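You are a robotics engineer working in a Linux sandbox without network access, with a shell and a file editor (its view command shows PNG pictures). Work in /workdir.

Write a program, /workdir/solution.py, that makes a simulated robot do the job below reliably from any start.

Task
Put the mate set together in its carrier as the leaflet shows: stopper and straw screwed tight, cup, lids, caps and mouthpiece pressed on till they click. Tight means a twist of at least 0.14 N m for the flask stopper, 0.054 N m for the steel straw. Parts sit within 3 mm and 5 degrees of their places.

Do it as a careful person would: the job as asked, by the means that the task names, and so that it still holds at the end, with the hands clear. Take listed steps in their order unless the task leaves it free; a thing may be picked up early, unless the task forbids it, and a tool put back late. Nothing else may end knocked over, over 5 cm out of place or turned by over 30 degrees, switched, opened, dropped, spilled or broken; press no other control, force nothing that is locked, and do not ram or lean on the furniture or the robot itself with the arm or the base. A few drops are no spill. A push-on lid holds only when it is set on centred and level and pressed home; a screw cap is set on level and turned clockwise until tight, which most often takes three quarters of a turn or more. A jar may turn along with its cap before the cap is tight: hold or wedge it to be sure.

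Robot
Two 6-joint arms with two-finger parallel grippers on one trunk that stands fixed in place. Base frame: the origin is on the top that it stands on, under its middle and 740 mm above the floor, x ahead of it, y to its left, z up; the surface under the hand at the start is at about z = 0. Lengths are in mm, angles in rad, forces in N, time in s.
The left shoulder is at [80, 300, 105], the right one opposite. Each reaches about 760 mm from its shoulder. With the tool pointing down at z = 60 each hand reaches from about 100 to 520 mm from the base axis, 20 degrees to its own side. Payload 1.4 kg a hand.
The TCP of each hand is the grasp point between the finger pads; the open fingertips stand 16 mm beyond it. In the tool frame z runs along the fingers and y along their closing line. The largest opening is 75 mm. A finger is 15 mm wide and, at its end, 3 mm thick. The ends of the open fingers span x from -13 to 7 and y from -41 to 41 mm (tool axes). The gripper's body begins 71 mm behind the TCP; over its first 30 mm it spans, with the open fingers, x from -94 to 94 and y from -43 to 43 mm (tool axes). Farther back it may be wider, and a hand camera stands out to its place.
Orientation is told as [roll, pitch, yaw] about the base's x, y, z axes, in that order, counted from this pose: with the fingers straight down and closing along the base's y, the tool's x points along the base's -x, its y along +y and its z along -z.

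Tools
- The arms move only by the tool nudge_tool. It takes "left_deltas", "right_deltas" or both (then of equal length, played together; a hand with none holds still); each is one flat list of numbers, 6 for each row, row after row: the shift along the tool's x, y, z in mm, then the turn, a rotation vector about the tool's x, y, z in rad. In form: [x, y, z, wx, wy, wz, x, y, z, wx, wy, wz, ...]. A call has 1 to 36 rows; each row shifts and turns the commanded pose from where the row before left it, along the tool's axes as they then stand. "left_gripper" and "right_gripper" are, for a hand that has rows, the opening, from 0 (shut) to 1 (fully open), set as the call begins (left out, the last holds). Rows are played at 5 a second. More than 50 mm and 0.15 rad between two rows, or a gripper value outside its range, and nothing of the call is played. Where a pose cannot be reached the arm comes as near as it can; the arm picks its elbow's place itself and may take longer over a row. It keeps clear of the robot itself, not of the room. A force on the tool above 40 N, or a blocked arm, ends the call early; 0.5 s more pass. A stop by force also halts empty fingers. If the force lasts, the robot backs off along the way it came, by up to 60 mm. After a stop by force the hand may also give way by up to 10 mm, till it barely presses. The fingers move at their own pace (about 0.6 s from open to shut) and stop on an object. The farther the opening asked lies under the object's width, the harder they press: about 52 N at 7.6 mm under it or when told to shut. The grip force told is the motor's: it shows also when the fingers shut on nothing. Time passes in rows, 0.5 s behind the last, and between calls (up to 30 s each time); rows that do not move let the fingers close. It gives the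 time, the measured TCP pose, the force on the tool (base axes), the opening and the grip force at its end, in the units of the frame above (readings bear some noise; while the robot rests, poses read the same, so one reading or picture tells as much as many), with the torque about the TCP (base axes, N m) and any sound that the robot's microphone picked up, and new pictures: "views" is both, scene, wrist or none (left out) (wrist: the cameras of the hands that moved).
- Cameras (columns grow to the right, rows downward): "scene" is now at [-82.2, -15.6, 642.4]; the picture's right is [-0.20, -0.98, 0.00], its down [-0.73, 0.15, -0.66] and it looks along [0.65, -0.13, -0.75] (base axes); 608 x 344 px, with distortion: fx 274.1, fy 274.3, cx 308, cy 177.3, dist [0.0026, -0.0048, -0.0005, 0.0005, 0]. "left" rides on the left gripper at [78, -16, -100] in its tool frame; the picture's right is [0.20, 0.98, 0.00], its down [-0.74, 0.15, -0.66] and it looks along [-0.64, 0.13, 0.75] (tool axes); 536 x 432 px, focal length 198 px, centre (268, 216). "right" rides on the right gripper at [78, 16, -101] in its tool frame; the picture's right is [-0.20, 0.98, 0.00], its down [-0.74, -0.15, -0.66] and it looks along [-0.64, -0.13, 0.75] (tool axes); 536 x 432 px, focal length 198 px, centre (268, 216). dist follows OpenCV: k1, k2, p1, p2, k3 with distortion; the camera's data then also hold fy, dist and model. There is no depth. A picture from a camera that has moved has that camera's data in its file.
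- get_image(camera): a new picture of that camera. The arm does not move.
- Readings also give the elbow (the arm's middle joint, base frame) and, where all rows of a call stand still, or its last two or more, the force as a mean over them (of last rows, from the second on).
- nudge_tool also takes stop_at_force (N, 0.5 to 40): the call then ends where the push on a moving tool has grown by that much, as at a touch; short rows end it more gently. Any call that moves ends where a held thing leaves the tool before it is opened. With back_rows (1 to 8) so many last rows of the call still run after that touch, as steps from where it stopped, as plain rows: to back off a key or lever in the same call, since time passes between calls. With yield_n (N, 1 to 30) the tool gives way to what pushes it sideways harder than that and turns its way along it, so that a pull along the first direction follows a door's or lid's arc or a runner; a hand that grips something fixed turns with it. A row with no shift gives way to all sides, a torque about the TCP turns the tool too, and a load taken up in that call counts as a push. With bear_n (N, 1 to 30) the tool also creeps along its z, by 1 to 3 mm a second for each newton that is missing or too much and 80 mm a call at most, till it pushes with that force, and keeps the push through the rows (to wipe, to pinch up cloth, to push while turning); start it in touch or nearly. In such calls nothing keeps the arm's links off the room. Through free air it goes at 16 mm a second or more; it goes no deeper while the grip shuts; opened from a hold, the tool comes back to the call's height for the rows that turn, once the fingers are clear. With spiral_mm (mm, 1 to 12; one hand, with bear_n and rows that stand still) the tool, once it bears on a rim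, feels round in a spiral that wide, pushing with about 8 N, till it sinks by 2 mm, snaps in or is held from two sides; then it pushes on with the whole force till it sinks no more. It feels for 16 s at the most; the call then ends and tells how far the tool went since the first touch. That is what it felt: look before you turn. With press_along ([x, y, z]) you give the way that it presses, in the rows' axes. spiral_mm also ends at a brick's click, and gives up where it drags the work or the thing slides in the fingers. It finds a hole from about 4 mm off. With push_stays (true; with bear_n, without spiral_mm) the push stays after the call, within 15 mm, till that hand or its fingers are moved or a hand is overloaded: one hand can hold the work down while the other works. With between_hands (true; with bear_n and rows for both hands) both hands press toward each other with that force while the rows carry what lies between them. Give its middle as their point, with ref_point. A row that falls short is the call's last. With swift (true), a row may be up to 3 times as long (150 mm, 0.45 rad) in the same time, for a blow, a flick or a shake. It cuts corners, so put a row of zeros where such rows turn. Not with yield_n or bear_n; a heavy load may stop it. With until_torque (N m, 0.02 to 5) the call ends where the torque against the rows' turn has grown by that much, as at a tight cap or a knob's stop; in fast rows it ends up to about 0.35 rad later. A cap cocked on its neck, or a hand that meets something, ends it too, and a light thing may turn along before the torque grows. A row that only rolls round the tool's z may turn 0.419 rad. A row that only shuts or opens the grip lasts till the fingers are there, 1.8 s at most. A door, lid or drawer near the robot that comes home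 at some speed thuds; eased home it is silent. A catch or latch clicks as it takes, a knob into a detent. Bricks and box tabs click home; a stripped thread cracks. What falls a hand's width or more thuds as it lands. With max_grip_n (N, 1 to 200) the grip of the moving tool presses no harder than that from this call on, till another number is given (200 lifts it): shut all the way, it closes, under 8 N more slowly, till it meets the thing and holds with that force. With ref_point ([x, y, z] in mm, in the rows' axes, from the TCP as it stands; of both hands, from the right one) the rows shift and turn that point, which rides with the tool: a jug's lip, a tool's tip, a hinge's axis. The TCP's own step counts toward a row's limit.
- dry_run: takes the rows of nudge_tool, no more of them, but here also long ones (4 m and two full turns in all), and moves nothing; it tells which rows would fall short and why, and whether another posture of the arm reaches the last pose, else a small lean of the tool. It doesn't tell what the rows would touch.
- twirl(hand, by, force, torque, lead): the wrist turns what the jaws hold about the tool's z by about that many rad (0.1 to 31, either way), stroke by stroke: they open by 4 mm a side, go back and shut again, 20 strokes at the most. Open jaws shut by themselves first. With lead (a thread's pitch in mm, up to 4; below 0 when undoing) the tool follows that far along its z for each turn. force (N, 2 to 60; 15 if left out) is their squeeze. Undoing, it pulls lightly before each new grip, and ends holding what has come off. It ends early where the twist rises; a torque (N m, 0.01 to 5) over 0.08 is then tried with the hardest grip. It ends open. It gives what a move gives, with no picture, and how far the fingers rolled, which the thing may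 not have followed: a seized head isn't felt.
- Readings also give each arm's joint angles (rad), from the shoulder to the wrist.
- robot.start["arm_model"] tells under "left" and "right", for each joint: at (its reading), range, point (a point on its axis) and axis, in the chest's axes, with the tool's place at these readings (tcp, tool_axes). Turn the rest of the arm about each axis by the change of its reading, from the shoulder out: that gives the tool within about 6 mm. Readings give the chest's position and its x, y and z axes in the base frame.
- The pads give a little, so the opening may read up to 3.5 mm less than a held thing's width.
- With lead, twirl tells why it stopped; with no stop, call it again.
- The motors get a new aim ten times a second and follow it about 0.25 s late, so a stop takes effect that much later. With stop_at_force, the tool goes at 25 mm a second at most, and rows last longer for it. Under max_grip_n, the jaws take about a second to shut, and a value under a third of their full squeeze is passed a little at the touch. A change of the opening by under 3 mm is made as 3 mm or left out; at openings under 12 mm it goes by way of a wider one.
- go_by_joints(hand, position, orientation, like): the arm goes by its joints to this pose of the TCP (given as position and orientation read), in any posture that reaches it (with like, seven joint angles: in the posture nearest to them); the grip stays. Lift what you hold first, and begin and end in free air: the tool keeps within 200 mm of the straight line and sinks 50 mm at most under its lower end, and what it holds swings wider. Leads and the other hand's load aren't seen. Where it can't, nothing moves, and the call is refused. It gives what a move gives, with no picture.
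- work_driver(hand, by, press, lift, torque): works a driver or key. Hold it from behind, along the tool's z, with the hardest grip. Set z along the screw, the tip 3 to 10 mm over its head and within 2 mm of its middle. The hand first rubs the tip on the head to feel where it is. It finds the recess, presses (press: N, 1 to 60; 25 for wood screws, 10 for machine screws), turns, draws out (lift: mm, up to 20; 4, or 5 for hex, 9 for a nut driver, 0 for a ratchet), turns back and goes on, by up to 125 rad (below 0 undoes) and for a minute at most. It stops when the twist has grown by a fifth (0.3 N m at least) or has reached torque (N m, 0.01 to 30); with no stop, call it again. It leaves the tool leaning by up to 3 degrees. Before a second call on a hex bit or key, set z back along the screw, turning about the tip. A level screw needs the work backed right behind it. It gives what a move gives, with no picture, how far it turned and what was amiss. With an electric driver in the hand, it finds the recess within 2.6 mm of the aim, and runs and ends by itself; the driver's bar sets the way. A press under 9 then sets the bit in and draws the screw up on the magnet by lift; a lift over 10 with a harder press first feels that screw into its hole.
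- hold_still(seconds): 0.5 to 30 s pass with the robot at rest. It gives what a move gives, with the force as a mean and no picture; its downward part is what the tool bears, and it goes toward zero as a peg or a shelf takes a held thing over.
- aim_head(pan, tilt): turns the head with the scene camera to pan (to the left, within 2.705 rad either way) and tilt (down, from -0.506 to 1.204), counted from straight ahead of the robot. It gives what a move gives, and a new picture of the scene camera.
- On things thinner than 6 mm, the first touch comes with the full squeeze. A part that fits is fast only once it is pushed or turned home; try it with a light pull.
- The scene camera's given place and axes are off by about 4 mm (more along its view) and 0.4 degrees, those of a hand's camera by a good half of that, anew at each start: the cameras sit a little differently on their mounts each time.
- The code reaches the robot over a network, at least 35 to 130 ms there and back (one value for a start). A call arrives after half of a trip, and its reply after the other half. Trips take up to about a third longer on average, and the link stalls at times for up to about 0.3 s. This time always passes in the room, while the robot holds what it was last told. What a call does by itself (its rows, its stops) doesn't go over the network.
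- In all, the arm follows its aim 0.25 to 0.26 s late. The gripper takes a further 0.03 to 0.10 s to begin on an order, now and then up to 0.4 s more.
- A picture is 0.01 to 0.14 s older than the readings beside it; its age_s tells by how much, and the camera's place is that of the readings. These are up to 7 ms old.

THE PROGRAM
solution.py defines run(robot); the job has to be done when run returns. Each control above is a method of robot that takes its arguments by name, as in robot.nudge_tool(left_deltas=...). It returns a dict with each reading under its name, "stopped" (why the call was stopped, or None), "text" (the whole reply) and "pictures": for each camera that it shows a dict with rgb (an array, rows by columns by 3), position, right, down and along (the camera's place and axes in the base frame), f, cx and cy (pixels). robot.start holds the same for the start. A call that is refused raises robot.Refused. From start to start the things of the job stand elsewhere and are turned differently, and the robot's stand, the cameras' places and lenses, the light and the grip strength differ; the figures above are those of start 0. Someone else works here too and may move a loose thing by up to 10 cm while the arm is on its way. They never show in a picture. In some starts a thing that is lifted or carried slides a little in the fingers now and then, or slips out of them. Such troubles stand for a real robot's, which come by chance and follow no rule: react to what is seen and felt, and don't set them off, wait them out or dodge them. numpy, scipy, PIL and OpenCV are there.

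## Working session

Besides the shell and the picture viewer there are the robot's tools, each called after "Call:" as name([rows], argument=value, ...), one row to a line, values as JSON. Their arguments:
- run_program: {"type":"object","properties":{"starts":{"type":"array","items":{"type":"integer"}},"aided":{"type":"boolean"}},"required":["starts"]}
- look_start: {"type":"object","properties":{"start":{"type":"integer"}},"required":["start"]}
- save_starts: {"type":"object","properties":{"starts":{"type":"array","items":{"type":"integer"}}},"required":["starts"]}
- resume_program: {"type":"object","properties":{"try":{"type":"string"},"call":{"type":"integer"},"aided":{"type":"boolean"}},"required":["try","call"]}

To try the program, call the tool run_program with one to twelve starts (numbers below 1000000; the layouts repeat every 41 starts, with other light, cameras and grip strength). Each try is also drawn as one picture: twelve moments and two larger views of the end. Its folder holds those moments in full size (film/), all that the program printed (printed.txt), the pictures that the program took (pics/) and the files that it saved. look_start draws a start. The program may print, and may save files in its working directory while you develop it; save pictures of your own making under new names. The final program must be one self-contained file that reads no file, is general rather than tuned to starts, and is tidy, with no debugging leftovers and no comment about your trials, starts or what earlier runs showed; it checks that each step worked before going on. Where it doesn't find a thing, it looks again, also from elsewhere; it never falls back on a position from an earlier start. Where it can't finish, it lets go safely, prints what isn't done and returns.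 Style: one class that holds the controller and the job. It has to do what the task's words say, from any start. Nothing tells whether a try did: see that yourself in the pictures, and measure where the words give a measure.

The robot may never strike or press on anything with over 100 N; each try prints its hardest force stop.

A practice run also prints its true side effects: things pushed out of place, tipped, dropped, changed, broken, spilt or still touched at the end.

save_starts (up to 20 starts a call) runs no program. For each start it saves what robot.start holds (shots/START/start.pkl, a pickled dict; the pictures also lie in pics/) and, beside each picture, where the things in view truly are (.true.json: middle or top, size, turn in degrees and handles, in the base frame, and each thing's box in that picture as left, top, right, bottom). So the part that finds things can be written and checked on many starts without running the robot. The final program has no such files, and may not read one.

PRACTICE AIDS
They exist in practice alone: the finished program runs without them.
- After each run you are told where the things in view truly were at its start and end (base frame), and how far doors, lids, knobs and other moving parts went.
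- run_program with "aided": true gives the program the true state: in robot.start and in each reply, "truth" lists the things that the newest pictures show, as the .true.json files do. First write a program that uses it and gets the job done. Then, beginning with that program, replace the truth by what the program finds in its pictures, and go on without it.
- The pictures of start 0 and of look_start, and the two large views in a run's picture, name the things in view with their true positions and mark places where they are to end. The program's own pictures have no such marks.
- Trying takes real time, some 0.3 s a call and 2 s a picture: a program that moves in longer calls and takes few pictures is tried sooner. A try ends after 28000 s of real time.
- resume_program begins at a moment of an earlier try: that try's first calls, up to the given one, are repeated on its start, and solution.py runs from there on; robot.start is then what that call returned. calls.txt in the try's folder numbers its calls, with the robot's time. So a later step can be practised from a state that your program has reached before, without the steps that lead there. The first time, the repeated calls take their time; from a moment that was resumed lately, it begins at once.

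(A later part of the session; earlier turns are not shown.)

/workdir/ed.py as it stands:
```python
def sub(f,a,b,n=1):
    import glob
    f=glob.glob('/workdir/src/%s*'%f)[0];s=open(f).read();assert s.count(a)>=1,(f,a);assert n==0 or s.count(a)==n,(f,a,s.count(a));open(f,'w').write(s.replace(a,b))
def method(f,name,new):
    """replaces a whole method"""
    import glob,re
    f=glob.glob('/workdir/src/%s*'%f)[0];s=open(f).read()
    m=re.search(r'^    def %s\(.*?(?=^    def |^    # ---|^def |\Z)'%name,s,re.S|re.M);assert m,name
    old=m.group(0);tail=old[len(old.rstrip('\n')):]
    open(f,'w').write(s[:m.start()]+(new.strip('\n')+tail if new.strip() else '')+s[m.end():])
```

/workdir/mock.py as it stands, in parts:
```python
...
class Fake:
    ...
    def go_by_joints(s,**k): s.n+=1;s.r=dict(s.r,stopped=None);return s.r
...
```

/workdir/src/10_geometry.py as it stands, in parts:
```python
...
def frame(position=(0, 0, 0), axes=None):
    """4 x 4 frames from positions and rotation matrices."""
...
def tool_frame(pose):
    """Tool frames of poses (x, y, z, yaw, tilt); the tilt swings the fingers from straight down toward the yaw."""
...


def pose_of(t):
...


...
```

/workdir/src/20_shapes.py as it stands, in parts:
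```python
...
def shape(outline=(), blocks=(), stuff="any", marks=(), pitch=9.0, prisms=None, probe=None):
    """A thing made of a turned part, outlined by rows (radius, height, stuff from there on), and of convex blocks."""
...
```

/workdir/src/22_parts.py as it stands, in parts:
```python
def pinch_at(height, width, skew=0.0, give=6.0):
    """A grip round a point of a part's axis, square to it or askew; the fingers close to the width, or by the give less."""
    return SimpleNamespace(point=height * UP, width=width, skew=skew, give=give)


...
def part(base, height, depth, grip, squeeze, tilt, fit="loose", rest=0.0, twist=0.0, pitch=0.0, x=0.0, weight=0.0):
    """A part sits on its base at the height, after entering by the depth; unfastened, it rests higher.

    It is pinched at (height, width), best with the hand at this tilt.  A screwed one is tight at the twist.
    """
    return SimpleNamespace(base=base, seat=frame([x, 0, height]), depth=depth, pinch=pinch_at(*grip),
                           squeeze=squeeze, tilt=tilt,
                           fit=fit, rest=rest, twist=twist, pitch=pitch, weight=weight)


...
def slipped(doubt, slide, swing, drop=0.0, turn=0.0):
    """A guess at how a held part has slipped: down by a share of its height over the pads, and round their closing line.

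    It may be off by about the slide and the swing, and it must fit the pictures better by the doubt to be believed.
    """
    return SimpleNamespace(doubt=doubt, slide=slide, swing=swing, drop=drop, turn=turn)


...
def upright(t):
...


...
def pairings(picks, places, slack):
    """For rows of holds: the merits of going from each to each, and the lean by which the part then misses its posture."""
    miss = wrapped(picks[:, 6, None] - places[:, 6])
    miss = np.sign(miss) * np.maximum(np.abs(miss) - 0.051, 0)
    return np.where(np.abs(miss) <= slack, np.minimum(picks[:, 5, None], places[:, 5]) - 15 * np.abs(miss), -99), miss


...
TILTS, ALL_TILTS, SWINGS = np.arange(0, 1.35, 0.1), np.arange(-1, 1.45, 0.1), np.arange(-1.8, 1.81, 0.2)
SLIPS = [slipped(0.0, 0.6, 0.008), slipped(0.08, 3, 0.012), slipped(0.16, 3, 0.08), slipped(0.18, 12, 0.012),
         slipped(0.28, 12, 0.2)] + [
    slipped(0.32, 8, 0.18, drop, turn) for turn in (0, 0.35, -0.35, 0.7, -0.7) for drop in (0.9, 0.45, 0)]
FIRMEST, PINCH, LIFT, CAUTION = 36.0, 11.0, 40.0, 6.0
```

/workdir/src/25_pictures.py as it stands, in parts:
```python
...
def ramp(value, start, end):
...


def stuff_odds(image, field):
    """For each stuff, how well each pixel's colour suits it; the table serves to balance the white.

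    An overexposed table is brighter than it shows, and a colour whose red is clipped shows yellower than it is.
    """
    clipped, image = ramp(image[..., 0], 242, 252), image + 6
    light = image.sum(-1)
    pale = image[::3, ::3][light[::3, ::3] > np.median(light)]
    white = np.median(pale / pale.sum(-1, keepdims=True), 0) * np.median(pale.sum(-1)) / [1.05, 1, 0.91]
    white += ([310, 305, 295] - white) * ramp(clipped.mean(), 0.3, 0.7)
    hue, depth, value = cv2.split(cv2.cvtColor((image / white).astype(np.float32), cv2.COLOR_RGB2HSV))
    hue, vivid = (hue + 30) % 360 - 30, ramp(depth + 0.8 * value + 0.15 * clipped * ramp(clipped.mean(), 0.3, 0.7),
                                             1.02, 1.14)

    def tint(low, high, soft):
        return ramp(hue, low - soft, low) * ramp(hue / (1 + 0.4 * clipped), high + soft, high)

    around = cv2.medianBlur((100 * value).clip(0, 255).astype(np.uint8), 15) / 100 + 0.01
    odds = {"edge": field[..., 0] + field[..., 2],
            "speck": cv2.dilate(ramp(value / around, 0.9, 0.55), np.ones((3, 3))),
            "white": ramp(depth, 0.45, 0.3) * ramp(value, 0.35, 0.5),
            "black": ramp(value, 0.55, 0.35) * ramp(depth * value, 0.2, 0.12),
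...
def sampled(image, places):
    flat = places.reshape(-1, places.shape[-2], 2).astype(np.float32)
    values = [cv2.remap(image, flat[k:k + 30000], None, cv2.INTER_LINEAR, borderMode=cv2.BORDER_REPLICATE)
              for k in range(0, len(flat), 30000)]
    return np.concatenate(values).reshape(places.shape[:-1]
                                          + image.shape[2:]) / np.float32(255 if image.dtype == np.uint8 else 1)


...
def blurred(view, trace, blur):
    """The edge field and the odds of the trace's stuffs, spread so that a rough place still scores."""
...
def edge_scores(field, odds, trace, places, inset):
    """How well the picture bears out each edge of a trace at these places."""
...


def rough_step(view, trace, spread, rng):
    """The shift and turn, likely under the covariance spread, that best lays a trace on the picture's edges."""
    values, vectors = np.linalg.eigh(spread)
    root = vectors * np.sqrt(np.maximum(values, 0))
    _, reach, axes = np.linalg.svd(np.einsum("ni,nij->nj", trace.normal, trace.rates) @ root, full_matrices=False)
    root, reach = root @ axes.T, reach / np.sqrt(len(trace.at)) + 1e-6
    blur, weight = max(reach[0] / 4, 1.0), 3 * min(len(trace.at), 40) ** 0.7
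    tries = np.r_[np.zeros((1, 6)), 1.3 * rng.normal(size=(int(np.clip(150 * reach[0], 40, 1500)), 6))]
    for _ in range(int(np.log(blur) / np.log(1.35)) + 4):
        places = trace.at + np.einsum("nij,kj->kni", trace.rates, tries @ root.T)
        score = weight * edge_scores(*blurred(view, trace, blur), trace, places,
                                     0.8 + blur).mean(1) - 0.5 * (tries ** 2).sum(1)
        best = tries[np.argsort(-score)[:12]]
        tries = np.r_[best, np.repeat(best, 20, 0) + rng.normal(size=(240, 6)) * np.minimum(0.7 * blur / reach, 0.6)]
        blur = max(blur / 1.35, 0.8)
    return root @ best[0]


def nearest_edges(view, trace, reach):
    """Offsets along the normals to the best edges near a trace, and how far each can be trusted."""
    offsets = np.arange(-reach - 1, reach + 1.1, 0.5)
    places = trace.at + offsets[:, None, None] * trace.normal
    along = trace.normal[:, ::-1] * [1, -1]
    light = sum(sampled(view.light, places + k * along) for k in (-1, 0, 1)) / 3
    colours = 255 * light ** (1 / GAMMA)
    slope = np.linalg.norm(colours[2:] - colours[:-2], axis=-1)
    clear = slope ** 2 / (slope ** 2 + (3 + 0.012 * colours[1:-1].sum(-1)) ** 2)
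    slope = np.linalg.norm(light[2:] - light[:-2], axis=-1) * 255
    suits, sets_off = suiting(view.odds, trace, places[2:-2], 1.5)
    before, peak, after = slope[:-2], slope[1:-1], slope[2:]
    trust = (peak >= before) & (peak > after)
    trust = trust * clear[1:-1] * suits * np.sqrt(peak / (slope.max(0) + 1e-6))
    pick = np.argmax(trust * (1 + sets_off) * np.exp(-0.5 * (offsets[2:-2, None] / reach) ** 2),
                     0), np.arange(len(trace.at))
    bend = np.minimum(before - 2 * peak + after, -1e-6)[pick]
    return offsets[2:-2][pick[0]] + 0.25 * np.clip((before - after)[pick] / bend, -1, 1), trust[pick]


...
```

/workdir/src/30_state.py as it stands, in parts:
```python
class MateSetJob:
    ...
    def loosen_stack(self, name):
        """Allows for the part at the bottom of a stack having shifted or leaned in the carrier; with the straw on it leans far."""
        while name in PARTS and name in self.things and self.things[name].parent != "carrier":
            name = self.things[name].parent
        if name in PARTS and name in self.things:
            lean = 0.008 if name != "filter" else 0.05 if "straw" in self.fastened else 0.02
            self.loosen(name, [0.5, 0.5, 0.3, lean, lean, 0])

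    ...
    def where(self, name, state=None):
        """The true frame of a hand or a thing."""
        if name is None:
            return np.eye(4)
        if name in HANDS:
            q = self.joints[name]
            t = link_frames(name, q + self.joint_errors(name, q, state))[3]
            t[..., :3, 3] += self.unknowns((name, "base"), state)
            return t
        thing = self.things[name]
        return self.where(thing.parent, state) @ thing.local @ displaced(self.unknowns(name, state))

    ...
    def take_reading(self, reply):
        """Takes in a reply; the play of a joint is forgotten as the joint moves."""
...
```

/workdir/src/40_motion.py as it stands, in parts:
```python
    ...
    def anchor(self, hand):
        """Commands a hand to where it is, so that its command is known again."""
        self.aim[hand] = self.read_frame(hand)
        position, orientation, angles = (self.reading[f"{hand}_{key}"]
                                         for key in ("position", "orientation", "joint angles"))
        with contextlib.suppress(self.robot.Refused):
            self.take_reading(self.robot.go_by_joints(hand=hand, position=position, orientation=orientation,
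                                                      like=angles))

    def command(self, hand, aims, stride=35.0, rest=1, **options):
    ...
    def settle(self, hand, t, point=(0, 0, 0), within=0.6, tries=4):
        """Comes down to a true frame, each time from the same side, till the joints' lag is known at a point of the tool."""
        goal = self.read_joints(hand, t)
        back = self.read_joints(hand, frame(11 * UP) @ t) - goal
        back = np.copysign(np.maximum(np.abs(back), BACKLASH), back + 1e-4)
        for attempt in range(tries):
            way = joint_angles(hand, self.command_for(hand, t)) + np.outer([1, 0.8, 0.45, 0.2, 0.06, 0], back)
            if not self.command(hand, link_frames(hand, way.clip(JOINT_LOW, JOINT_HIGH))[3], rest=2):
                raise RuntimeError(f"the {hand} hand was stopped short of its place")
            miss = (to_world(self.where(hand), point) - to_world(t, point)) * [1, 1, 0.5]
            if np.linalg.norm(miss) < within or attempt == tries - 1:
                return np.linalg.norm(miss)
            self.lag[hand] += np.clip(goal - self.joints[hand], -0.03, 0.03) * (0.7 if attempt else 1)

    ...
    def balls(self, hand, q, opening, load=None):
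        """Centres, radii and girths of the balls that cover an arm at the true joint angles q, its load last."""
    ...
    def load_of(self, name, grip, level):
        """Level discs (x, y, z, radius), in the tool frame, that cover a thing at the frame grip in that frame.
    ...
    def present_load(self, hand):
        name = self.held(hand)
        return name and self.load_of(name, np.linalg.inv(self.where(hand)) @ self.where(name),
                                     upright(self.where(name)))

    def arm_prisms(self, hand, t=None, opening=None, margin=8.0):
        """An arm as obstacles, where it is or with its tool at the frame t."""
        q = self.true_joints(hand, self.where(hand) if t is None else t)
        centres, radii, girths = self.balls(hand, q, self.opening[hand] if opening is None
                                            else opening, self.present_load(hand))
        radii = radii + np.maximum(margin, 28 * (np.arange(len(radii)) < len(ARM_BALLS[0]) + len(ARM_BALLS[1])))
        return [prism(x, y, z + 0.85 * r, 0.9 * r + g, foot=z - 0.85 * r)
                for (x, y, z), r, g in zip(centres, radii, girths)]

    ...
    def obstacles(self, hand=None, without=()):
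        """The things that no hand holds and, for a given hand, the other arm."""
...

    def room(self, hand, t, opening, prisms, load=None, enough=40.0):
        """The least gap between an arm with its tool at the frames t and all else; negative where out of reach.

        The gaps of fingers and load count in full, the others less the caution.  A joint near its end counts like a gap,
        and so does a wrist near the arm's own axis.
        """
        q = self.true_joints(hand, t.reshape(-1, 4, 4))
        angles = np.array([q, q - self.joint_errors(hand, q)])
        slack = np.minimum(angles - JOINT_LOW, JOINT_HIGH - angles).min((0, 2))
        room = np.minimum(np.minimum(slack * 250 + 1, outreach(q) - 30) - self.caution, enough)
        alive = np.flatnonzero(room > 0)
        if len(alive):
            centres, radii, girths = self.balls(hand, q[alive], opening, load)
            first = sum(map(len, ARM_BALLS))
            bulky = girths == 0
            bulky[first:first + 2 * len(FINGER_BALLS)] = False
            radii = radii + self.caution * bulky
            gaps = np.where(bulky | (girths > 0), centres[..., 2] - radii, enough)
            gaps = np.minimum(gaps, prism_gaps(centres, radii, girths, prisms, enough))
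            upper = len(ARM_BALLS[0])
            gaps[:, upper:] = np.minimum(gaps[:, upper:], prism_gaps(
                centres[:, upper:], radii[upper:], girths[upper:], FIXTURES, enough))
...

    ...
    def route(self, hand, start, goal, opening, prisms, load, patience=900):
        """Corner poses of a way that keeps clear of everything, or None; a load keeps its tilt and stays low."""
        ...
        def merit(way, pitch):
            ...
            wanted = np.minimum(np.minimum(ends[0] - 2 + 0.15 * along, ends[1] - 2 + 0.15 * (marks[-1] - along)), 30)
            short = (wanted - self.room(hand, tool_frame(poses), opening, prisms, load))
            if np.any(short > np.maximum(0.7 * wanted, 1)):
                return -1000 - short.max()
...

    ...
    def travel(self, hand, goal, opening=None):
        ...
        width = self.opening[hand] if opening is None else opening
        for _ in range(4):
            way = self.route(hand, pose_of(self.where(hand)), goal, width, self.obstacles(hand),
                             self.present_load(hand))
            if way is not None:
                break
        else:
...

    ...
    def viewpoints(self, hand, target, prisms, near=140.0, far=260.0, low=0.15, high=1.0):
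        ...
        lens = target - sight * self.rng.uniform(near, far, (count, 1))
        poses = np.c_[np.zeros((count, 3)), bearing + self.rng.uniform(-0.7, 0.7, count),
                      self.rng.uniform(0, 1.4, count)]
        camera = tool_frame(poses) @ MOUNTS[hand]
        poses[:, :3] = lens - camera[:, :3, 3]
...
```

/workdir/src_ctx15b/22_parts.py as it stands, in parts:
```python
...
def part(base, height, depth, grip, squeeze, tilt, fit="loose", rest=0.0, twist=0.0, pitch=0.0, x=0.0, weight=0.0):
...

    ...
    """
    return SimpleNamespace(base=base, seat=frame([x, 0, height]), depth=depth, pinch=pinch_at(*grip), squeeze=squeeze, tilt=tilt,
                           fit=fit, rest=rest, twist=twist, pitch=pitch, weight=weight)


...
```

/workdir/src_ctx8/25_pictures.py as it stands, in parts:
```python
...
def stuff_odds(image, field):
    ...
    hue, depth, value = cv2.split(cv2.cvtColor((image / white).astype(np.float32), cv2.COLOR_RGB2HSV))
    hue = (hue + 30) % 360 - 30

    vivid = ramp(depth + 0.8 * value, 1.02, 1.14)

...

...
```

```bash
cd /workdir; cat > st2.py <<'EOF'
from ed import *
sub('22','''    """A grip round a point of a part's axis, square to it or askew; the fingers close to the width, or by the give less."""''',
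'''    """A grip round a point of a part's axis, square or askew; the fingers close to the width, or by the give less."""''')
sub('22','''    return SimpleNamespace(base=base, seat=frame([x, 0, height]), depth=depth, pinch=pinch_at(*grip),
                           squeeze=squeeze, tilt=tilt,
                           fit=fit, rest=rest, twist=twist, pitch=pitch, weight=weight)
''','''    return SimpleNamespace(base=base, seat=frame([x, 0, height]), depth=depth, pinch=pinch_at(*grip), squeeze=squeeze,
                           tilt=tilt, fit=fit, rest=rest, twist=twist, pitch=pitch, weight=weight)
''')
sub('22','''    """A guess at how a held part has slipped: down by a share of its height over the pads, and round their closing line.
''','''    """A guess at how a held part has slipped: down by a share of its height over the pads, and round their axis.
''')
sub('22','''    """For rows of holds: the merits of going from each to each, and the lean by which the part then misses its posture."""''',
'''    """For rows of holds: the merits of going from each to each, and the lean by which the part then is off."""''')
sub('22','''SLIPS = [slipped(0.0, 0.6, 0.008), slipped(0.08, 3, 0.012), slipped(0.16, 3, 0.08), slipped(0.18, 12, 0.012),
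         slipped(0.28, 12, 0.2)] + [
    slipped(0.32, 8, 0.18, drop, turn) for turn in (0, 0.35, -0.35, 0.7, -0.7) for drop in (0.9, 0.45, 0)]
''','''SLIPS = [slipped(0.0, 0.6, 0.008), slipped(0.08, 3, 0.012), slipped(0.16, 3, 0.08), slipped(0.18, 12, 0.012),
         slipped(0.28, 12, 0.2),
         *(slipped(0.32, 8, 0.18, drop, turn) for turn in (0, 0.35, -0.35, 0.7, -0.7) for drop in (0.9, 0.45, 0))]
''')
sub('25','''    white += ([310, 305, 295] - white) * ramp(clipped.mean(), 0.3, 0.7)
''','''    overexposed = ramp(clipped.mean(), 0.3, 0.7)
    white += ([310, 305, 295] - white) * overexposed
''')
sub('25','''    hue, vivid = (hue + 30) % 360 - 30, ramp(depth + 0.8 * value + 0.15 * clipped * ramp(clipped.mean(), 0.3, 0.7),
                                             1.02, 1.14)
''','''    hue = (hue + 30) % 360 - 30
    vivid = ramp(depth + 0.8 * value + 0.15 * clipped * overexposed, 1.02, 1.14)
''')
sub('25','''    return np.concatenate(values).reshape(places.shape[:-1]
                                          + image.shape[2:]) / np.float32(255 if image.dtype == np.uint8 else 1)
''','''    scale = np.float32(255 if image.dtype == np.uint8 else 1)
    return np.concatenate(values).reshape(places.shape[:-1] + image.shape[2:]) / scale
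''')
sub('25','''        score = weight * edge_scores(*blurred(view, trace, blur), trace, places,
                                     0.8 + blur).mean(1) - 0.5 * (tries ** 2).sum(1)
''','''        match = edge_scores(*blurred(view, trace, blur), trace, places, 0.8 + blur).mean(1)
        score = weight * match - 0.5 * (tries ** 2).sum(1)
''')
sub('25','''    pick = np.argmax(trust * (1 + sets_off) * np.exp(-0.5 * (offsets[2:-2, None] / reach) ** 2),
                     0), np.arange(len(trace.at))
''','''    nearness = np.exp(-0.5 * (offsets[2:-2, None] / reach) ** 2)
    pick = np.argmax(trust * (1 + sets_off) * nearness, 0), np.arange(len(trace.at))
''')
sub('30','''        """Allows for the part at the bottom of a stack having shifted or leaned in the carrier; with the straw on it leans far."""''',
'''        """Allows for the part at the bottom of a stack having shifted or leaned; with the straw on, it leans far."""''')
sub('40','''        position, orientation, angles = (self.reading[f"{hand}_{key}"]
                                         for key in ("position", "orientation", "joint angles"))
        with contextlib.suppress(self.robot.Refused):
            self.take_reading(self.robot.go_by_joints(hand=hand, position=position, orientation=orientation,
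                                                      like=angles))
''','''        pose = {key: self.reading[f"{hand}_{key}"] for key in ("position", "orientation")}
        with contextlib.suppress(self.robot.Refused):
            self.take_reading(self.robot.go_by_joints(hand=hand, like=self.reading[f"{hand}_joint angles"], **pose))
''')
sub('40','''        """Comes down to a true frame, each time from the same side, till the joints' lag is known at a point of the tool."""''',
'''        """Comes down to a true frame from the same side each time, till a point of the tool is there; gives the miss."""''')
sub('40','''        return name and self.load_of(name, np.linalg.inv(self.where(hand)) @ self.where(name),
                                     upright(self.where(name)))
''','''        if name is None:
            return None
        return self.load_of(name, np.linalg.inv(self.where(hand)) @ self.where(name), upright(self.where(name)))
''')
sub('40','''        centres, radii, girths = self.balls(hand, q, self.opening[hand] if opening is None
                                            else opening, self.present_load(hand))
''','''        opening = self.opening[hand] if opening is None else opening
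        centres, radii, girths = self.balls(hand, q, opening, self.present_load(hand))
''')
sub('40','''        The gaps of fingers and load count in full, the others less the caution.  A joint near its end counts like a gap,
        and so does a wrist near the arm's own axis.
''','''        The gaps of fingers and load count in full, the others less the caution.  A joint near its end counts like a
        gap, and so does a wrist near the arm's own axis.
''')
sub('40','''            short = (wanted - self.room(hand, tool_frame(poses), opening, prisms, load))
''','''            short = wanted - self.room(hand, tool_frame(poses), opening, prisms, load)
''')
sub('40','''        for _ in range(4):
            way = self.route(hand, pose_of(self.where(hand)), goal, width, self.obstacles(hand),
                             self.present_load(hand))
''','''        start, prisms, load = pose_of(self.where(hand)), self.obstacles(hand), self.present_load(hand)
        for _ in range(4):
            way = self.route(hand, start, goal, width, prisms, load)
''')
sub('40','''        poses = np.c_[np.zeros((count, 3)), bearing + self.rng.uniform(-0.7, 0.7, count),
                      self.rng.uniform(0, 1.4, count)]
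''','''        yaw, tilt = bearing + self.rng.uniform(-0.7, 0.7, count), self.rng.uniform(0, 1.4, count)
        poses = np.c_[np.zeros((count, 3)), yaw, tilt]
''')
EOF
python st2.py; cat src/50_seeing.py
```

```text
    # -------------------------------------------------------------------------------------------------------- seeing

    def view_from(self, camera, picture):
        """A view, with the robot's parts as they stand in its way."""
        view = new_view(camera, picture)
        if camera in HANDS:
            view.mount = self.mounts.setdefault(camera, np.linalg.inv(self.read_frame(camera)) @ view.mount)
        self.pin(view)
        return view

    def pin(self, view):
        """Notes in a view where its camera and the robot's parts are now thought to be."""
        view.lens = self.lens(view)
        view.robot = self.robot_solids(view.camera)

    def lens(self, view, state=None):
        """The true frame of the camera that took a view."""
        carrier = self.where(view.camera if view.camera in HANDS else None, state)
        return carrier @ view.mount @ displaced(self.unknowns((view.camera, "camera"), state))

    def robot_solids(self, camera):
        """The grippers' blocks and the balls of the robot's other parts that may hide things from a camera."""
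        blocks, balls = [], [BODY_BALLS]
        for hand in HANDS:
            t = self.where(hand)
            blocks += [to_world(t, block) for block in hand_blocks(hand, self.opening[hand])]
            centres, radii, _ = self.balls(hand, self.true_joints(hand, t), self.opening[hand])
            count = len(hand_balls(hand, 0)) + sum(map(len, ARM_BALLS))
            balls.append(np.c_[centres, radii][np.r_[:sum(map(len, ARM_BALLS)), count - (hand != camera):count]])
        return SimpleNamespace(blocks=blocks, planes=[planes_of(block) - [0, 0, 0, 1.2] for block in blocks],
                               balls=np.concatenate(balls))

    def hidden(self, solids, eye, points, without=()):
        """Whether the robot's solids or the things hide these points from the place eye."""
        hidden = np.zeros(len(points), bool)
        if solids:
            hidden = behind_balls(solids.balls[:, :3], solids.balls[:, 3], eye, points)
            for planes in solids.planes:
                hidden |= behind_planes(planes, eye, points)
        for name in self.things:
            form, t = SHAPES[name], self.where(name)
            bound = to_world(t, [[0, 0, form.height / 2]]), np.hypot(form.radius, form.height / 2)
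            near = np.flatnonzero(behind_balls(*bound, eye, points) & ~hidden)
            if name not in without and len(near):
                hidden[near] = behind_shape(form, to_local(t, eye), to_local(t, points[near]))
        return hidden

    def visible_samples(self, view, name, seen_at, t, without=None):
        """The edge samples that show of a thing at the frame t, which is seen_at in the camera's frame."""
        form, eye = SHAPES[name], np.linalg.inv(seen_at)[:3, 3]
        samples = contours(form, eye)
        points = samples[:, :3] + 0.3 * unit(samples[:, 6:9] + samples[:, 12:15])
        shown = in_picture(view, to_world(seen_at, points)) & ~behind_shape(form, eye, points)
        column, row = pixels(view, to_world(seen_at, points[shown])).round().astype(int).T
        shown[shown] = ~view.blown[row, column] | (samples[shown, 18:20] > STUFFS.index("white")).any(1)
        if name not in HANDS:
            shown[shown] = ~self.hidden(view.robot, to_world(t, eye), to_world(t, points[shown]), without or [name])
        return samples[shown]

    def visible_trace(self, view, name, seen_at):
        samples = self.visible_samples(view, name, seen_at, self.where(name))
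        return traced(view, samples, seen_at, 0.6) if len(samples) >= 8 else None

    def misfit(self, view, name, seen_at, state):
        """The shift and turn from seen_at to where the state puts a thing in the camera's frame, and its derivative."""
        states = state + np.r_[np.zeros((1, len(state))), 1e-5 * np.eye(len(state))]
        t = np.linalg.inv(self.lens(view, states) @ seen_at) @ self.where(name, states)
        steps = np.c_[t[:, :3, 3], rotation_vector(t[:, :3, :3])]
        return steps[0], (steps[1:] - steps[0]).T / 1e-5

    def fit(self, view, name):
        """Fits a thing's edges in a view."""
        seen_at = np.linalg.inv(self.lens(view)) @ self.where(name)
        trace = self.visible_trace(view, name, seen_at)
        if trace is None:
            return None
        _, rates = self.misfit(view, name, seen_at, self.mean)
        spread = rates @ self.cov @ rates.T + np.diag(np.square([0.3] * 3 + [0.002] * 3))
        start, step = seen_at, rough_step(view, trace, spread, self.rng)
        for reach in (3, 2, 2):
            seen_at = start @ displaced(step)
            trace = self.visible_trace(view, name, seen_at)
            if trace is None:
                return None
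            offsets, trust = nearest_edges(view, trace, reach)
            outward = (trace.stuffs[:, 0] == 0) * 1.0 - (trace.stuffs[:, 1] == 0)
            rates = np.c_[np.einsum("ni,nij->nj", trace.normal, trace.rates), outward]
            change, prior = np.zeros(7), np.pad(np.linalg.inv(spread), (0, 1)) + np.diag([0] * 6 + [1 / 0.25 ** 2])
            for width in (1.5, 1.0, 0.7, 0.6):
                weights = trust / (1 + ((offsets - rates @ change)
                                        / width) ** 2) ** 2 / 0.4 ** 2 / np.sqrt(1 + len(trust) / 15)
                information, pull = rates.T * weights @ rates, rates.T * weights @ offsets
                change = np.linalg.solve(information + prior, pull - prior @ np.r_[step, 0])
            step = step + change[:6]
        shared = information[:6, 6] / (information[6, 6] + prior[6, 6])
        agreeing = np.minimum(trust * 2, 1) * ramp(np.abs(offsets - rates @ change), 1.2, 0.6)
        surprise = np.sqrt(step @ prior[:6, :6] @ step)
        return SimpleNamespace(seen_at=seen_at, information=information[:6, :6] - np.outer(shared, information[6, :6]),
                               pull=pull[:6] - shared * pull[6], support=agreeing.mean(), count=len(trust),
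                               good=agreeing.mean() > 0.5 + 2 / len(trust) and surprise < 5,
                               surprise=surprise, trace=trace, agreeing=agreeing)

    def absorb(self, view, name, fit):
        """Updates the filter with a fit."""
        floor = np.diag(np.square([0.08 + 0.0006 * np.linalg.norm(fit.seen_at[:3, 3])] * 3 + [0.1 * DEG] * 3))
        soften = np.linalg.inv(np.eye(6) + fit.information @ floor)
        information, pull, state = soften @ fit.information, soften @ fit.pull, self.mean
        for _ in range(2):
            step, rates = self.misfit(view, name, fit.seen_at, state)
            gain = self.cov @ rates.T @ np.linalg.inv(np.eye(6) + information @ rates @ self.cov @ rates.T)
            state = self.mean + gain @ (pull - information @ (step + rates @ (self.mean - state)))
        cov = self.cov - gain @ information @ rates @ self.cov
        self.mean, self.cov = state, (cov + cov.T) / 2

    def take_fits(self, view, names):
        """Fits things in a view one after the other, and takes in the fits that are borne out."""
        fits = {}
        self.pin(view)
        for name in names:
            fit = fits[name] = self.fit(view, name)
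            if fit and fit.good:
                self.absorb(view, name, fit)
                self.pin(view)
                self.missed.discard(name)
                if name in self.fallen and self.things[name].parent:
                    self.fallen.discard(name)
            elif fit and fit.count >= 25 and fit.support < GONE and (view.camera in HANDS or name in LANDMARKS):
                self.missed.add(name)
        return {name: fit for name, fit in fits.items() if fit}

    def observe(self, view, names=None, without=None):
        """Fits the things in a view, the plainest first; where hardly any fits, the arm may be off its estimate instead."""
        def plainness(name):
            return SHAPES[name].radius * SHAPES[name].height / np.sum((self.where(name) - view.lens)[:3, 3] ** 2)

        def support(fits):
            return np.average([fit.support for fit in fits.values()] + [0.5],
                              weights=[fit.count for fit in fits.values()] + [30])

        names, before = names or sorted(set(self.things) - {without}, key=plainness,
                                        reverse=True), (self.mean, self.cov.copy(), set(self.missed))
        fits = self.take_fits(view, names)
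        if view.camera in HANDS and len(fits) > 2 and support(fits) < 0.45:
            after, (self.mean, self.cov, self.missed) = (self.mean, self.cov, self.missed), before
            self.loosen((view.camera, "play"), np.full(6, 3 * DEG))
            again = self.take_fits(view, names)
            if support(again) > 0.62:
                return again
            self.mean, self.cov, self.missed = after
            self.pin(view)
        return fits

    def likely_places(self, name, probe, views, around, count):
        """Scores and frames of places where the views show a thing's probe: a patch of a stuff at some height."""
        form, pitch = SHAPES[name], 4.0
        stuff, (x, y, height), sides, out = probe
        length, width = max(sides), min(sides)
        low, high = np.array([[0, -880], [780, 880]])
        if around is not None:
            low, high = np.clip(around[:2] + np.array([[-1], [1]]) * (around[2] + 1.5 * form.radius + 20), low, high)
        grid = np.stack(np.meshgrid(*(np.arange(a, b + 1, pitch) for a, b in zip(low, high))), -1)
        votes, voters = np.zeros((2,) + grid.shape[:2], np.float32)
        for view in views:
            eye = view.lens[:3, 3]
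            points = np.dstack([grid + out * unit(eye[:2] - grid), np.full(votes.shape, height)])
            ahead = to_local(view.lens, points)
            at = pixels(view, ahead)
            shown = view.weight * in_picture(view, ahead) * sampled(view.free, at)
            votes += shown * sampled(view.odds[STUFFS.index(stuff)], at)
            voters += shown
        votes /= voters + 0.3
        gaps = prism_gaps(np.dstack([grid, np.full(votes.shape, 5)]), 0, 0,
                          self.obstacles(without=self.family(name)) + FIXTURES, 50)
        allowed = (gaps > 0.8 * min(form.radius, 25)) & (grid[..., 0] > 65) & (np.hypot(grid[..., 0] - 60, np.abs(grid[..., 1]) - 300) < 730)
        if around is not None:
            allowed &= np.linalg.norm(grid - around[:2], axis=-1) < around[2] + np.hypot(x, y)
        rim, yaws = min(width, 25) + 6, np.arange(*YAWS.get(name, (0, np.pi)),
                                                  12 / length) if length > width else np.zeros(1)
        reach = int((length + rim) / pitch) + 2
        cells, scores = np.mgrid[-reach:reach + 1, -reach:reach + 1].T * pitch, []
        for yaw in yaws:
            outside = np.linalg.norm(np.maximum(np.abs(cells @ spin(2, yaw)[:2, :2]) - sides + width, 0),
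                                     axis=-1) - width
            inner, outer = ramp(outside, 2, -2), ramp(outside, 0, 4) * ramp(outside, rim + 4, rim)
            if stuff == "edge":
                inner, outer = ramp(np.abs(outside), 5, 1), ramp(outside, -5, -9) * 1.0
            scores.append(cv2.filter2D(votes, -1, inner / inner.sum()
                                       - (0.7 if stuff != "edge" else 1.2) * outer / outer.sum()) * allowed)
        score, yaws = np.max(scores, 0), yaws[np.argmax(scores, 0)]
        peaks = np.argwhere((score >= cv2.dilate(score, np.ones((2 * int(width / pitch) + 3,) * 2))) & (score > 0.02))
        return [(score[row, column], standing(*grid[row, column], yaws[row, column]) @ frame([-x, -y, 0]))
                for row, column in peaks[np.argsort(-score[tuple(peaks.T)])[:count]]]

    def unexplained(self, view, name):
        """A mask of a view that is dim where the robot or a known thing outside the named one's family shows."""
        mask = np.ones(view.light.shape[:2], np.float32)
        hulls = [(outline_of(other, self.where(other)), 0.05) for other in set(self.things) - set(self.family(name))]
        balls = view.robot.balls[:, None]
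        hulls += [(points, 0.0) for points in view.robot.blocks
                  + list(balls[..., :3] + balls[..., 3:] * CIRCLE @ view.lens[:3, :3].T)]
        for points, value in hulls:
            ahead = to_local(view.lens, points)
            ahead = ahead[ahead[:, 2] > 10]
            if len(ahead) > 2:
                cv2.fillConvexPoly(mask, cv2.convexHull(pixels(view, ahead).clip(-9999, 9999).round().astype(np.int32)), value)
        return cv2.erode(mask, np.ones((3, 3)))

    def best_shift(self, name, views, t, pitch, blur):
        """The score and the frame of the best level shift of a thing from the frame t, judged in all views."""
        shifts = np.c_[np.mgrid[-4:5, -4:5].reshape(2, -1).T * pitch, np.zeros(81)]
        total, weight = np.zeros(81), 0.5
        for view in views:
            seen_at = np.linalg.inv(view.lens) @ t
            samples = self.visible_samples(view, name, seen_at, t, self.family(name))
            if len(samples) >= 8:
                share = view.weight * min(len(samples) / (0.4 * len(SHAPES[name].edges)), 1)
                samples = samples[::len(samples) // 70 + 1]
                trace = traced(view, samples, seen_at)
                places = pixels(view, to_local(view.lens, to_world(t, samples[:, :3]) + shifts[:, None]))
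                free = 0.2 + 0.8 * sampled(view.free, places)
                total += share * (free * edge_scores(*blurred(view, trace, blur), trace, places, 0.5 + blur)).mean(1)
                weight += share * free.mean()
        return total.max() / weight, frame(shifts[np.argmax(total)]) @ t

    def candidates(self, name, views, around=None, count=3):
        """Scores and frames of the places where the views may show a thing standing on the table, the best first."""
        form, found = SHAPES[name], []
        pitch, turn = np.clip(form.radius / 6, 2.0, 7), min(10 / form.radius, 0.4)
        for view in views:
            view.free = self.unexplained(view, name)
        yaws = {"carrier": (0, np.pi), "filter": (0, 1.05, 2.1)}.get(name, [0])
        rough = [(vote, *self.best_shift(name, views, t @ standing(0, 0, yaw), pitch, 1.5))
                 for vote, t in self.likely_places(name, form.probe, views, around, 3 if name == "carrier" else 7)
                 for yaw in yaws]
        for vote, _, t in sorted(rough, key=lambda row: -row[0] - row[1])[:count]:
            score, t = max((self.best_shift(name, views, t @ standing(0, 0, turn * part), pitch / 3, 0.9)
                            for part in ((-1, -0.5, 0, 0.5, 1) if form.radius > 50 else (0,))),
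                           key=lambda pair: pair[0])
            found.append((score + vote, t))
        return sorted(found, key=lambda pair: -pair[0])

    def fallen_candidates(self, name, views, around=None, count=3):
        """Scores and frames of the best postures of a fallen part at the places where the views may show it."""
        def best_turned(place, yaws, pitch, blur):
            score, t = max((self.best_shift(name, views, place @ standing(0, 0, yaw) @ rest, pitch, blur)
                            for yaw in yaws),
                           key=lambda pair: pair[0])
            return score, t @ np.linalg.inv(rest)

        form, look, found = SHAPES[name], FALLEN[name], []
        pitch, turn = max(form.radius / 6, 3.0), min(12 / form.height, 0.4)
        for view in views:
            view.free = self.unexplained(view, name)
        probe = look.stuff, (0, 0, form.radius), (form.radius, form.radius), 0
        for vote, spot in self.likely_places(name, probe, views, around, count):
            for lean in look.leans:
                rest = leaning(name, lean)
                for yaws in np.array_split(np.arange(0, 2 * np.pi, turn), 4) if lean < 3 else [[0]]:
                    score, place = best_turned(spot, yaws, pitch, 2.5)
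                    for fine in (0.6, 0.3, 0.15):
                        score, place = best_turned(place, np.arange(-1, 2) * fine * turn, fine * pitch / 2,
                                                   0.7 + 1.5 * fine)
                    found.append((score + vote, place @ rest))
        return sorted(found, key=lambda pair: -pair[0])

    def evidence(self, name, views, t):
        """By how many edge samples close views speak more for than against a part being at about the frame t."""
        def net_support(seen_at):
            offsets, trust = nearest_edges(view, traced(view, samples, seen_at, 0.6), 2)
            return np.sum(np.minimum(2 * trust, 1) * ramp(np.abs(offsets), 1.8, 0.7) - 0.5)

        total = 0
        for view in views:
            best = np.linalg.inv(view.lens) @ t
            samples = self.visible_samples(view, name, best, t, [name])
            samples = samples[samples[:, 18] != samples[:, 19]]
            if len(samples) >= 8:
                for count, pitch in ((2, 1.8), (1, 0.7)):
                    best = max(frame(pitch * np.mgrid[-count:count + 1, -count:count + 1, :1].reshape(3, -1).T) @ best,
                               key=net_support)
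                total += net_support(best)
        return total

    # ------------------------------------------------------------------------------------------------------- finding

    def stand(self, name, t):
        """Records that a thing rests on the table at about the frame t."""
        form, axes = SHAPES[name], block_diag(t[:3, :3], t[:3, :3])
        spread = [8, 8, 0.05, 0, 0,
                  6 / form.radius * bool(form.blocks)] if not lying(t) else [5, 5, 0.4, 0.015, 0.015, 6 / form.height]
        self.put(name, t, axes.T * np.square(spread) @ axes)
        for part, place in STORED.items():
            if name == "holder" and part not in self.things:
                self.put(part, t @ place, [0.5, 0.5, 0.5, 0.04, 0.04, 0], name)

    def identify(self, name, views, around):
        """Places a part in the posture that close views bear out best, if they bear out any."""
        frames = [t for _, t in self.candidates(name, views, around)
                  + self.fallen_candidates(name, views, around, 3)[:9]]
        evidence = [self.evidence(name, views, t) for t in frames]
        if max(evidence, default=0) > 12:
            self.stand(name, frames[np.argmax(evidence)])

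    def locate(self, names, views, around=None):
        """Searches the views for things, of those that are alike the plainest first; gives those that it newly placed."""
        placed = []
        for group in ALIKE:
            group = [name for name in group if name in names]
            while group:
                offers = [(score, name, t) for name in group for score, t in self.candidates(name, views, around)[:1]]
                score, name, t = max(offers, key=lambda offer: offer[0], default=(0, None, None))
                if score < FOUND:
                    break
                group.remove(name)
                if name == "holder":
                    t = max((t, t @ standing(0, 0, np.pi)),
                            key=lambda t: self.best_shift("mouthpiece", views, t @ STORED["mouthpiece"], 2, 1.5)[0])
                marks = np.c_[[0, 60 * (SHAPES[name].radius > 50)], np.zeros((2, 2))]
                if name not in self.things or np.abs(to_world(t, marks) - to_world(self.where(name), marks)).max() > 10:
                    self.stand(name, t)
                    placed.append(name)
                (self.missed.discard if score > SURE else self.missed.add)(name)
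        return placed

    def recheck(self, views):
        """Searches for the loose things that were missed, near where they stood; tells whether one was moved."""
        moved = []
        for name in sorted(name for name in self.missed - self.fallen
                           if self.things[name].parent is None and upright(self.where(name))):
            spot = self.where(name)[:2, 3]
            found = self.locate([name], views + [self.overview(bearing_of(spot))], np.r_[spot, 130])
            for view in views * len(found):
                self.observe(view, found)
            moved += found
        return bool(moved)

    def find(self, name):
        """Checks from the head that things stand as they did; a part that does not is looked for till it is found."""
        loose = "holder" if name in STORED and (name not in self.things
                                                or self.things[name].parent == "holder") else name
        self.pinch[name] = PARTS[name].pinch
        self.loosen_stack(name)
        if loose in self.things:
            self.observe(self.overview(0.6 * bearing_of(self.where(loose)[:2, 3])))
            if name in self.missed:
                self.missed.add(loose)
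            self.recheck([])
        for thing in ("carrier", loose, name):
            if self.lost(thing):
                for hand in HANDS:
                    self.park(hand)
                self.search(thing, [self.overview(pan) for pan in (0.45, -0.45)])

    def search(self, name, views):
        """Looks closely at the places where a thing may be, and then at those that were least seen, till it is found."""
        middle = min(SHAPES[name].height / 2, 40) * UP
        last = [to_world(self.where(name), middle)] if name in self.things else []
        leads, checked = [(SURE, spot) for spot in last], []
        seen = 9.0 * (prism_gaps(TABLE, 0, 0, self.obstacles(without=[name]) + FIXTURES, 20) < 10)
        nearness = np.exp(-(np.linalg.norm(TABLE[:, None] - TABLE, axis=-1) / 110) ** 2)
        for turn in range(24):
            for view in views:
                ahead = to_local(view.lens, TABLE)
                shown = in_picture(view, ahead) & ~self.hidden(view.robot, view.lens[:3, 3], TABLE, [name])
                seen += shown * view.focal[0] ** 2 / np.sum(ahead ** 2, 1)
            found = self.candidates(name, views, count=9)
            if name in self.fallen or (name in PARTS and turn > 3):
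                found += self.fallen_candidates(name, views, count=4)
            leads += [(score - sum(np.linalg.norm(t[:3, 3] - spot) for spot in last) / 1500, to_world(t, middle))
                      for score, t in found if score > (FOUND if turn else 0.45)]
            leads = [lead for lead in leads if all(np.linalg.norm((lead[1] - spot)[:2]) > 30 for spot in checked)]
            if leads and turn % 4 < 3:
                checked.append(max(leads, key=lambda lead: lead[0])[1])
                views, around = self.look_around(name, checked[-1], 3), np.r_[checked[-1][:2], 60]
                if self.lost(name) and name not in self.fallen:
                    self.locate([name], views, around)
                if self.lost(name) and name in PARTS:
                    self.identify(name, views, around)
                if not self.lost(name):
                    return
            else:
                least = np.argmax(nearness @ (np.exp(-seen / 0.4)
                                              / (1 + sum(np.sum((TABLE - spot) ** 2, 1) for spot in last) / 250 ** 2)))
                seen += 0.5 * nearness[least]
                views = self.look_around(name, TABLE[least], 1)
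        raise RuntimeError(f"the {name} is not to be found")

    def look_around(self, name, target, count):
        """Views of a target from up to so many sides, taken by hands that stay higher than the named thing."""
        views, sides, height = [], [], SHAPES[name].height
        for hand in sorted(HANDS, key=lambda hand: -HANDS[hand] * target[1]):
            most = min(len(views) + 3, count)
            if len(views) < most:
                self.park(OTHER[hand])
                for pose, lens in zip(*self.viewpoints(hand, target, self.obstacles(hand), 120,
                                                       180 + 1.5 * height, 0.4, 1.1)):
                    side = bearing_of(lens - target)
                    if (len(views) < most and min(pose[2], lens[2] - 25) > height + 18
                            and all(abs(wrapped(side - other)) > 0.5 for other in sides)
                            and not self.hidden(None, lens, target[None], self.missed | self.fallen | {name})[0]
                        and self.passes(hand, pose)):
                        self.travel(hand, pose, WIDEST)
                        views += self.snap(hand)
                        self.observe(views[-1])
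                        sides.append(side)
        return views

    def orient(self, name, views):
        """Turns the estimate of a flat thing, which looks alike from many sides, to the yaw that suits the views best."""
        t, parent = self.where(name), self.things[name].parent
        for view in views:
            view.free = np.ones(view.light.shape[:2], np.float32)
        yaws = wrapped(np.arange(20) * np.pi / 20, np.pi)
        scores = [sum(self.best_shift(name, [view], t @ standing(0, 0, yaw), 0.4, 0.8)[0] for view in views)
                  for yaw in yaws]
        if abs(yaws[np.argmax(scores)]) > 0.2:
            self.put(name, t @ standing(0, 0, yaws[np.argmax(scores)]), [1, 1, 0.5, 0.01, 0.01, 0.1], parent)

    def snap(self, *hands):
        """Views from the cameras of these hands."""
        reply = self.take_reading(self.robot.nudge_tool(views="wrist",
                                                        **{hand + "_deltas": [0.0] * 6 for hand in hands}))
        return [self.view_from(hand, reply["pictures"][hand]) for hand in hands]

    def overview(self, pan, tilt=0.9):
        return self.view_from("scene", self.take_reading(self.robot.aim_head(pan=pan, tilt=tilt))["pictures"]["scene"])

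    def survey(self):
        """Finds all things and, with them as landmarks, the errors of the arms."""
        pictures = self.robot.start["pictures"]
        for hand in HANDS:
            self.observe(self.view_from(hand, pictures[hand]), [hand])
        views = [self.view_from("scene", pictures["scene"])]
        for hand in HANDS:
            self.rise(hand, max(240 - self.where(hand)[2, 3], 10))
        for hand in HANDS:
            self.park(hand)
        views += [self.overview(pan) for pan in (0.45, -0.45, 0.0)]
        self.locate(LANDMARKS, views)
        for view in views[1:]:
            self.observe(view)
        for view in views:
            view.lens = self.lens(view)
        for hand in HANDS:
            views += self.tour(hand)
        self.locate(LANDMARKS + ["steel cup"], views)
        for name in sorted(LANDMARKS + ["steel cup", "filter"], key=lambda name: -SHAPES[name].height):
            if self.lost(name):
                self.attempt(self.search, name, views)

    def tour(self, hand):
        """Views of the table from a hand, and one from the head of what the parked arm hides."""
        views = []
        for pose in sided(hand, TOUR):
            if self.room(hand, tool_frame([pose]), WIDEST, self.obstacles(hand))[0] > 15 and self.passes(hand, pose):
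                self.travel(hand, pose, WIDEST)
                views += self.snap(hand)
                self.observe(views[-1])
                if len(views) == 2:
                    views.append(self.overview(0.9 * HANDS[hand], 1.0))
        self.park(hand)
        return views
```

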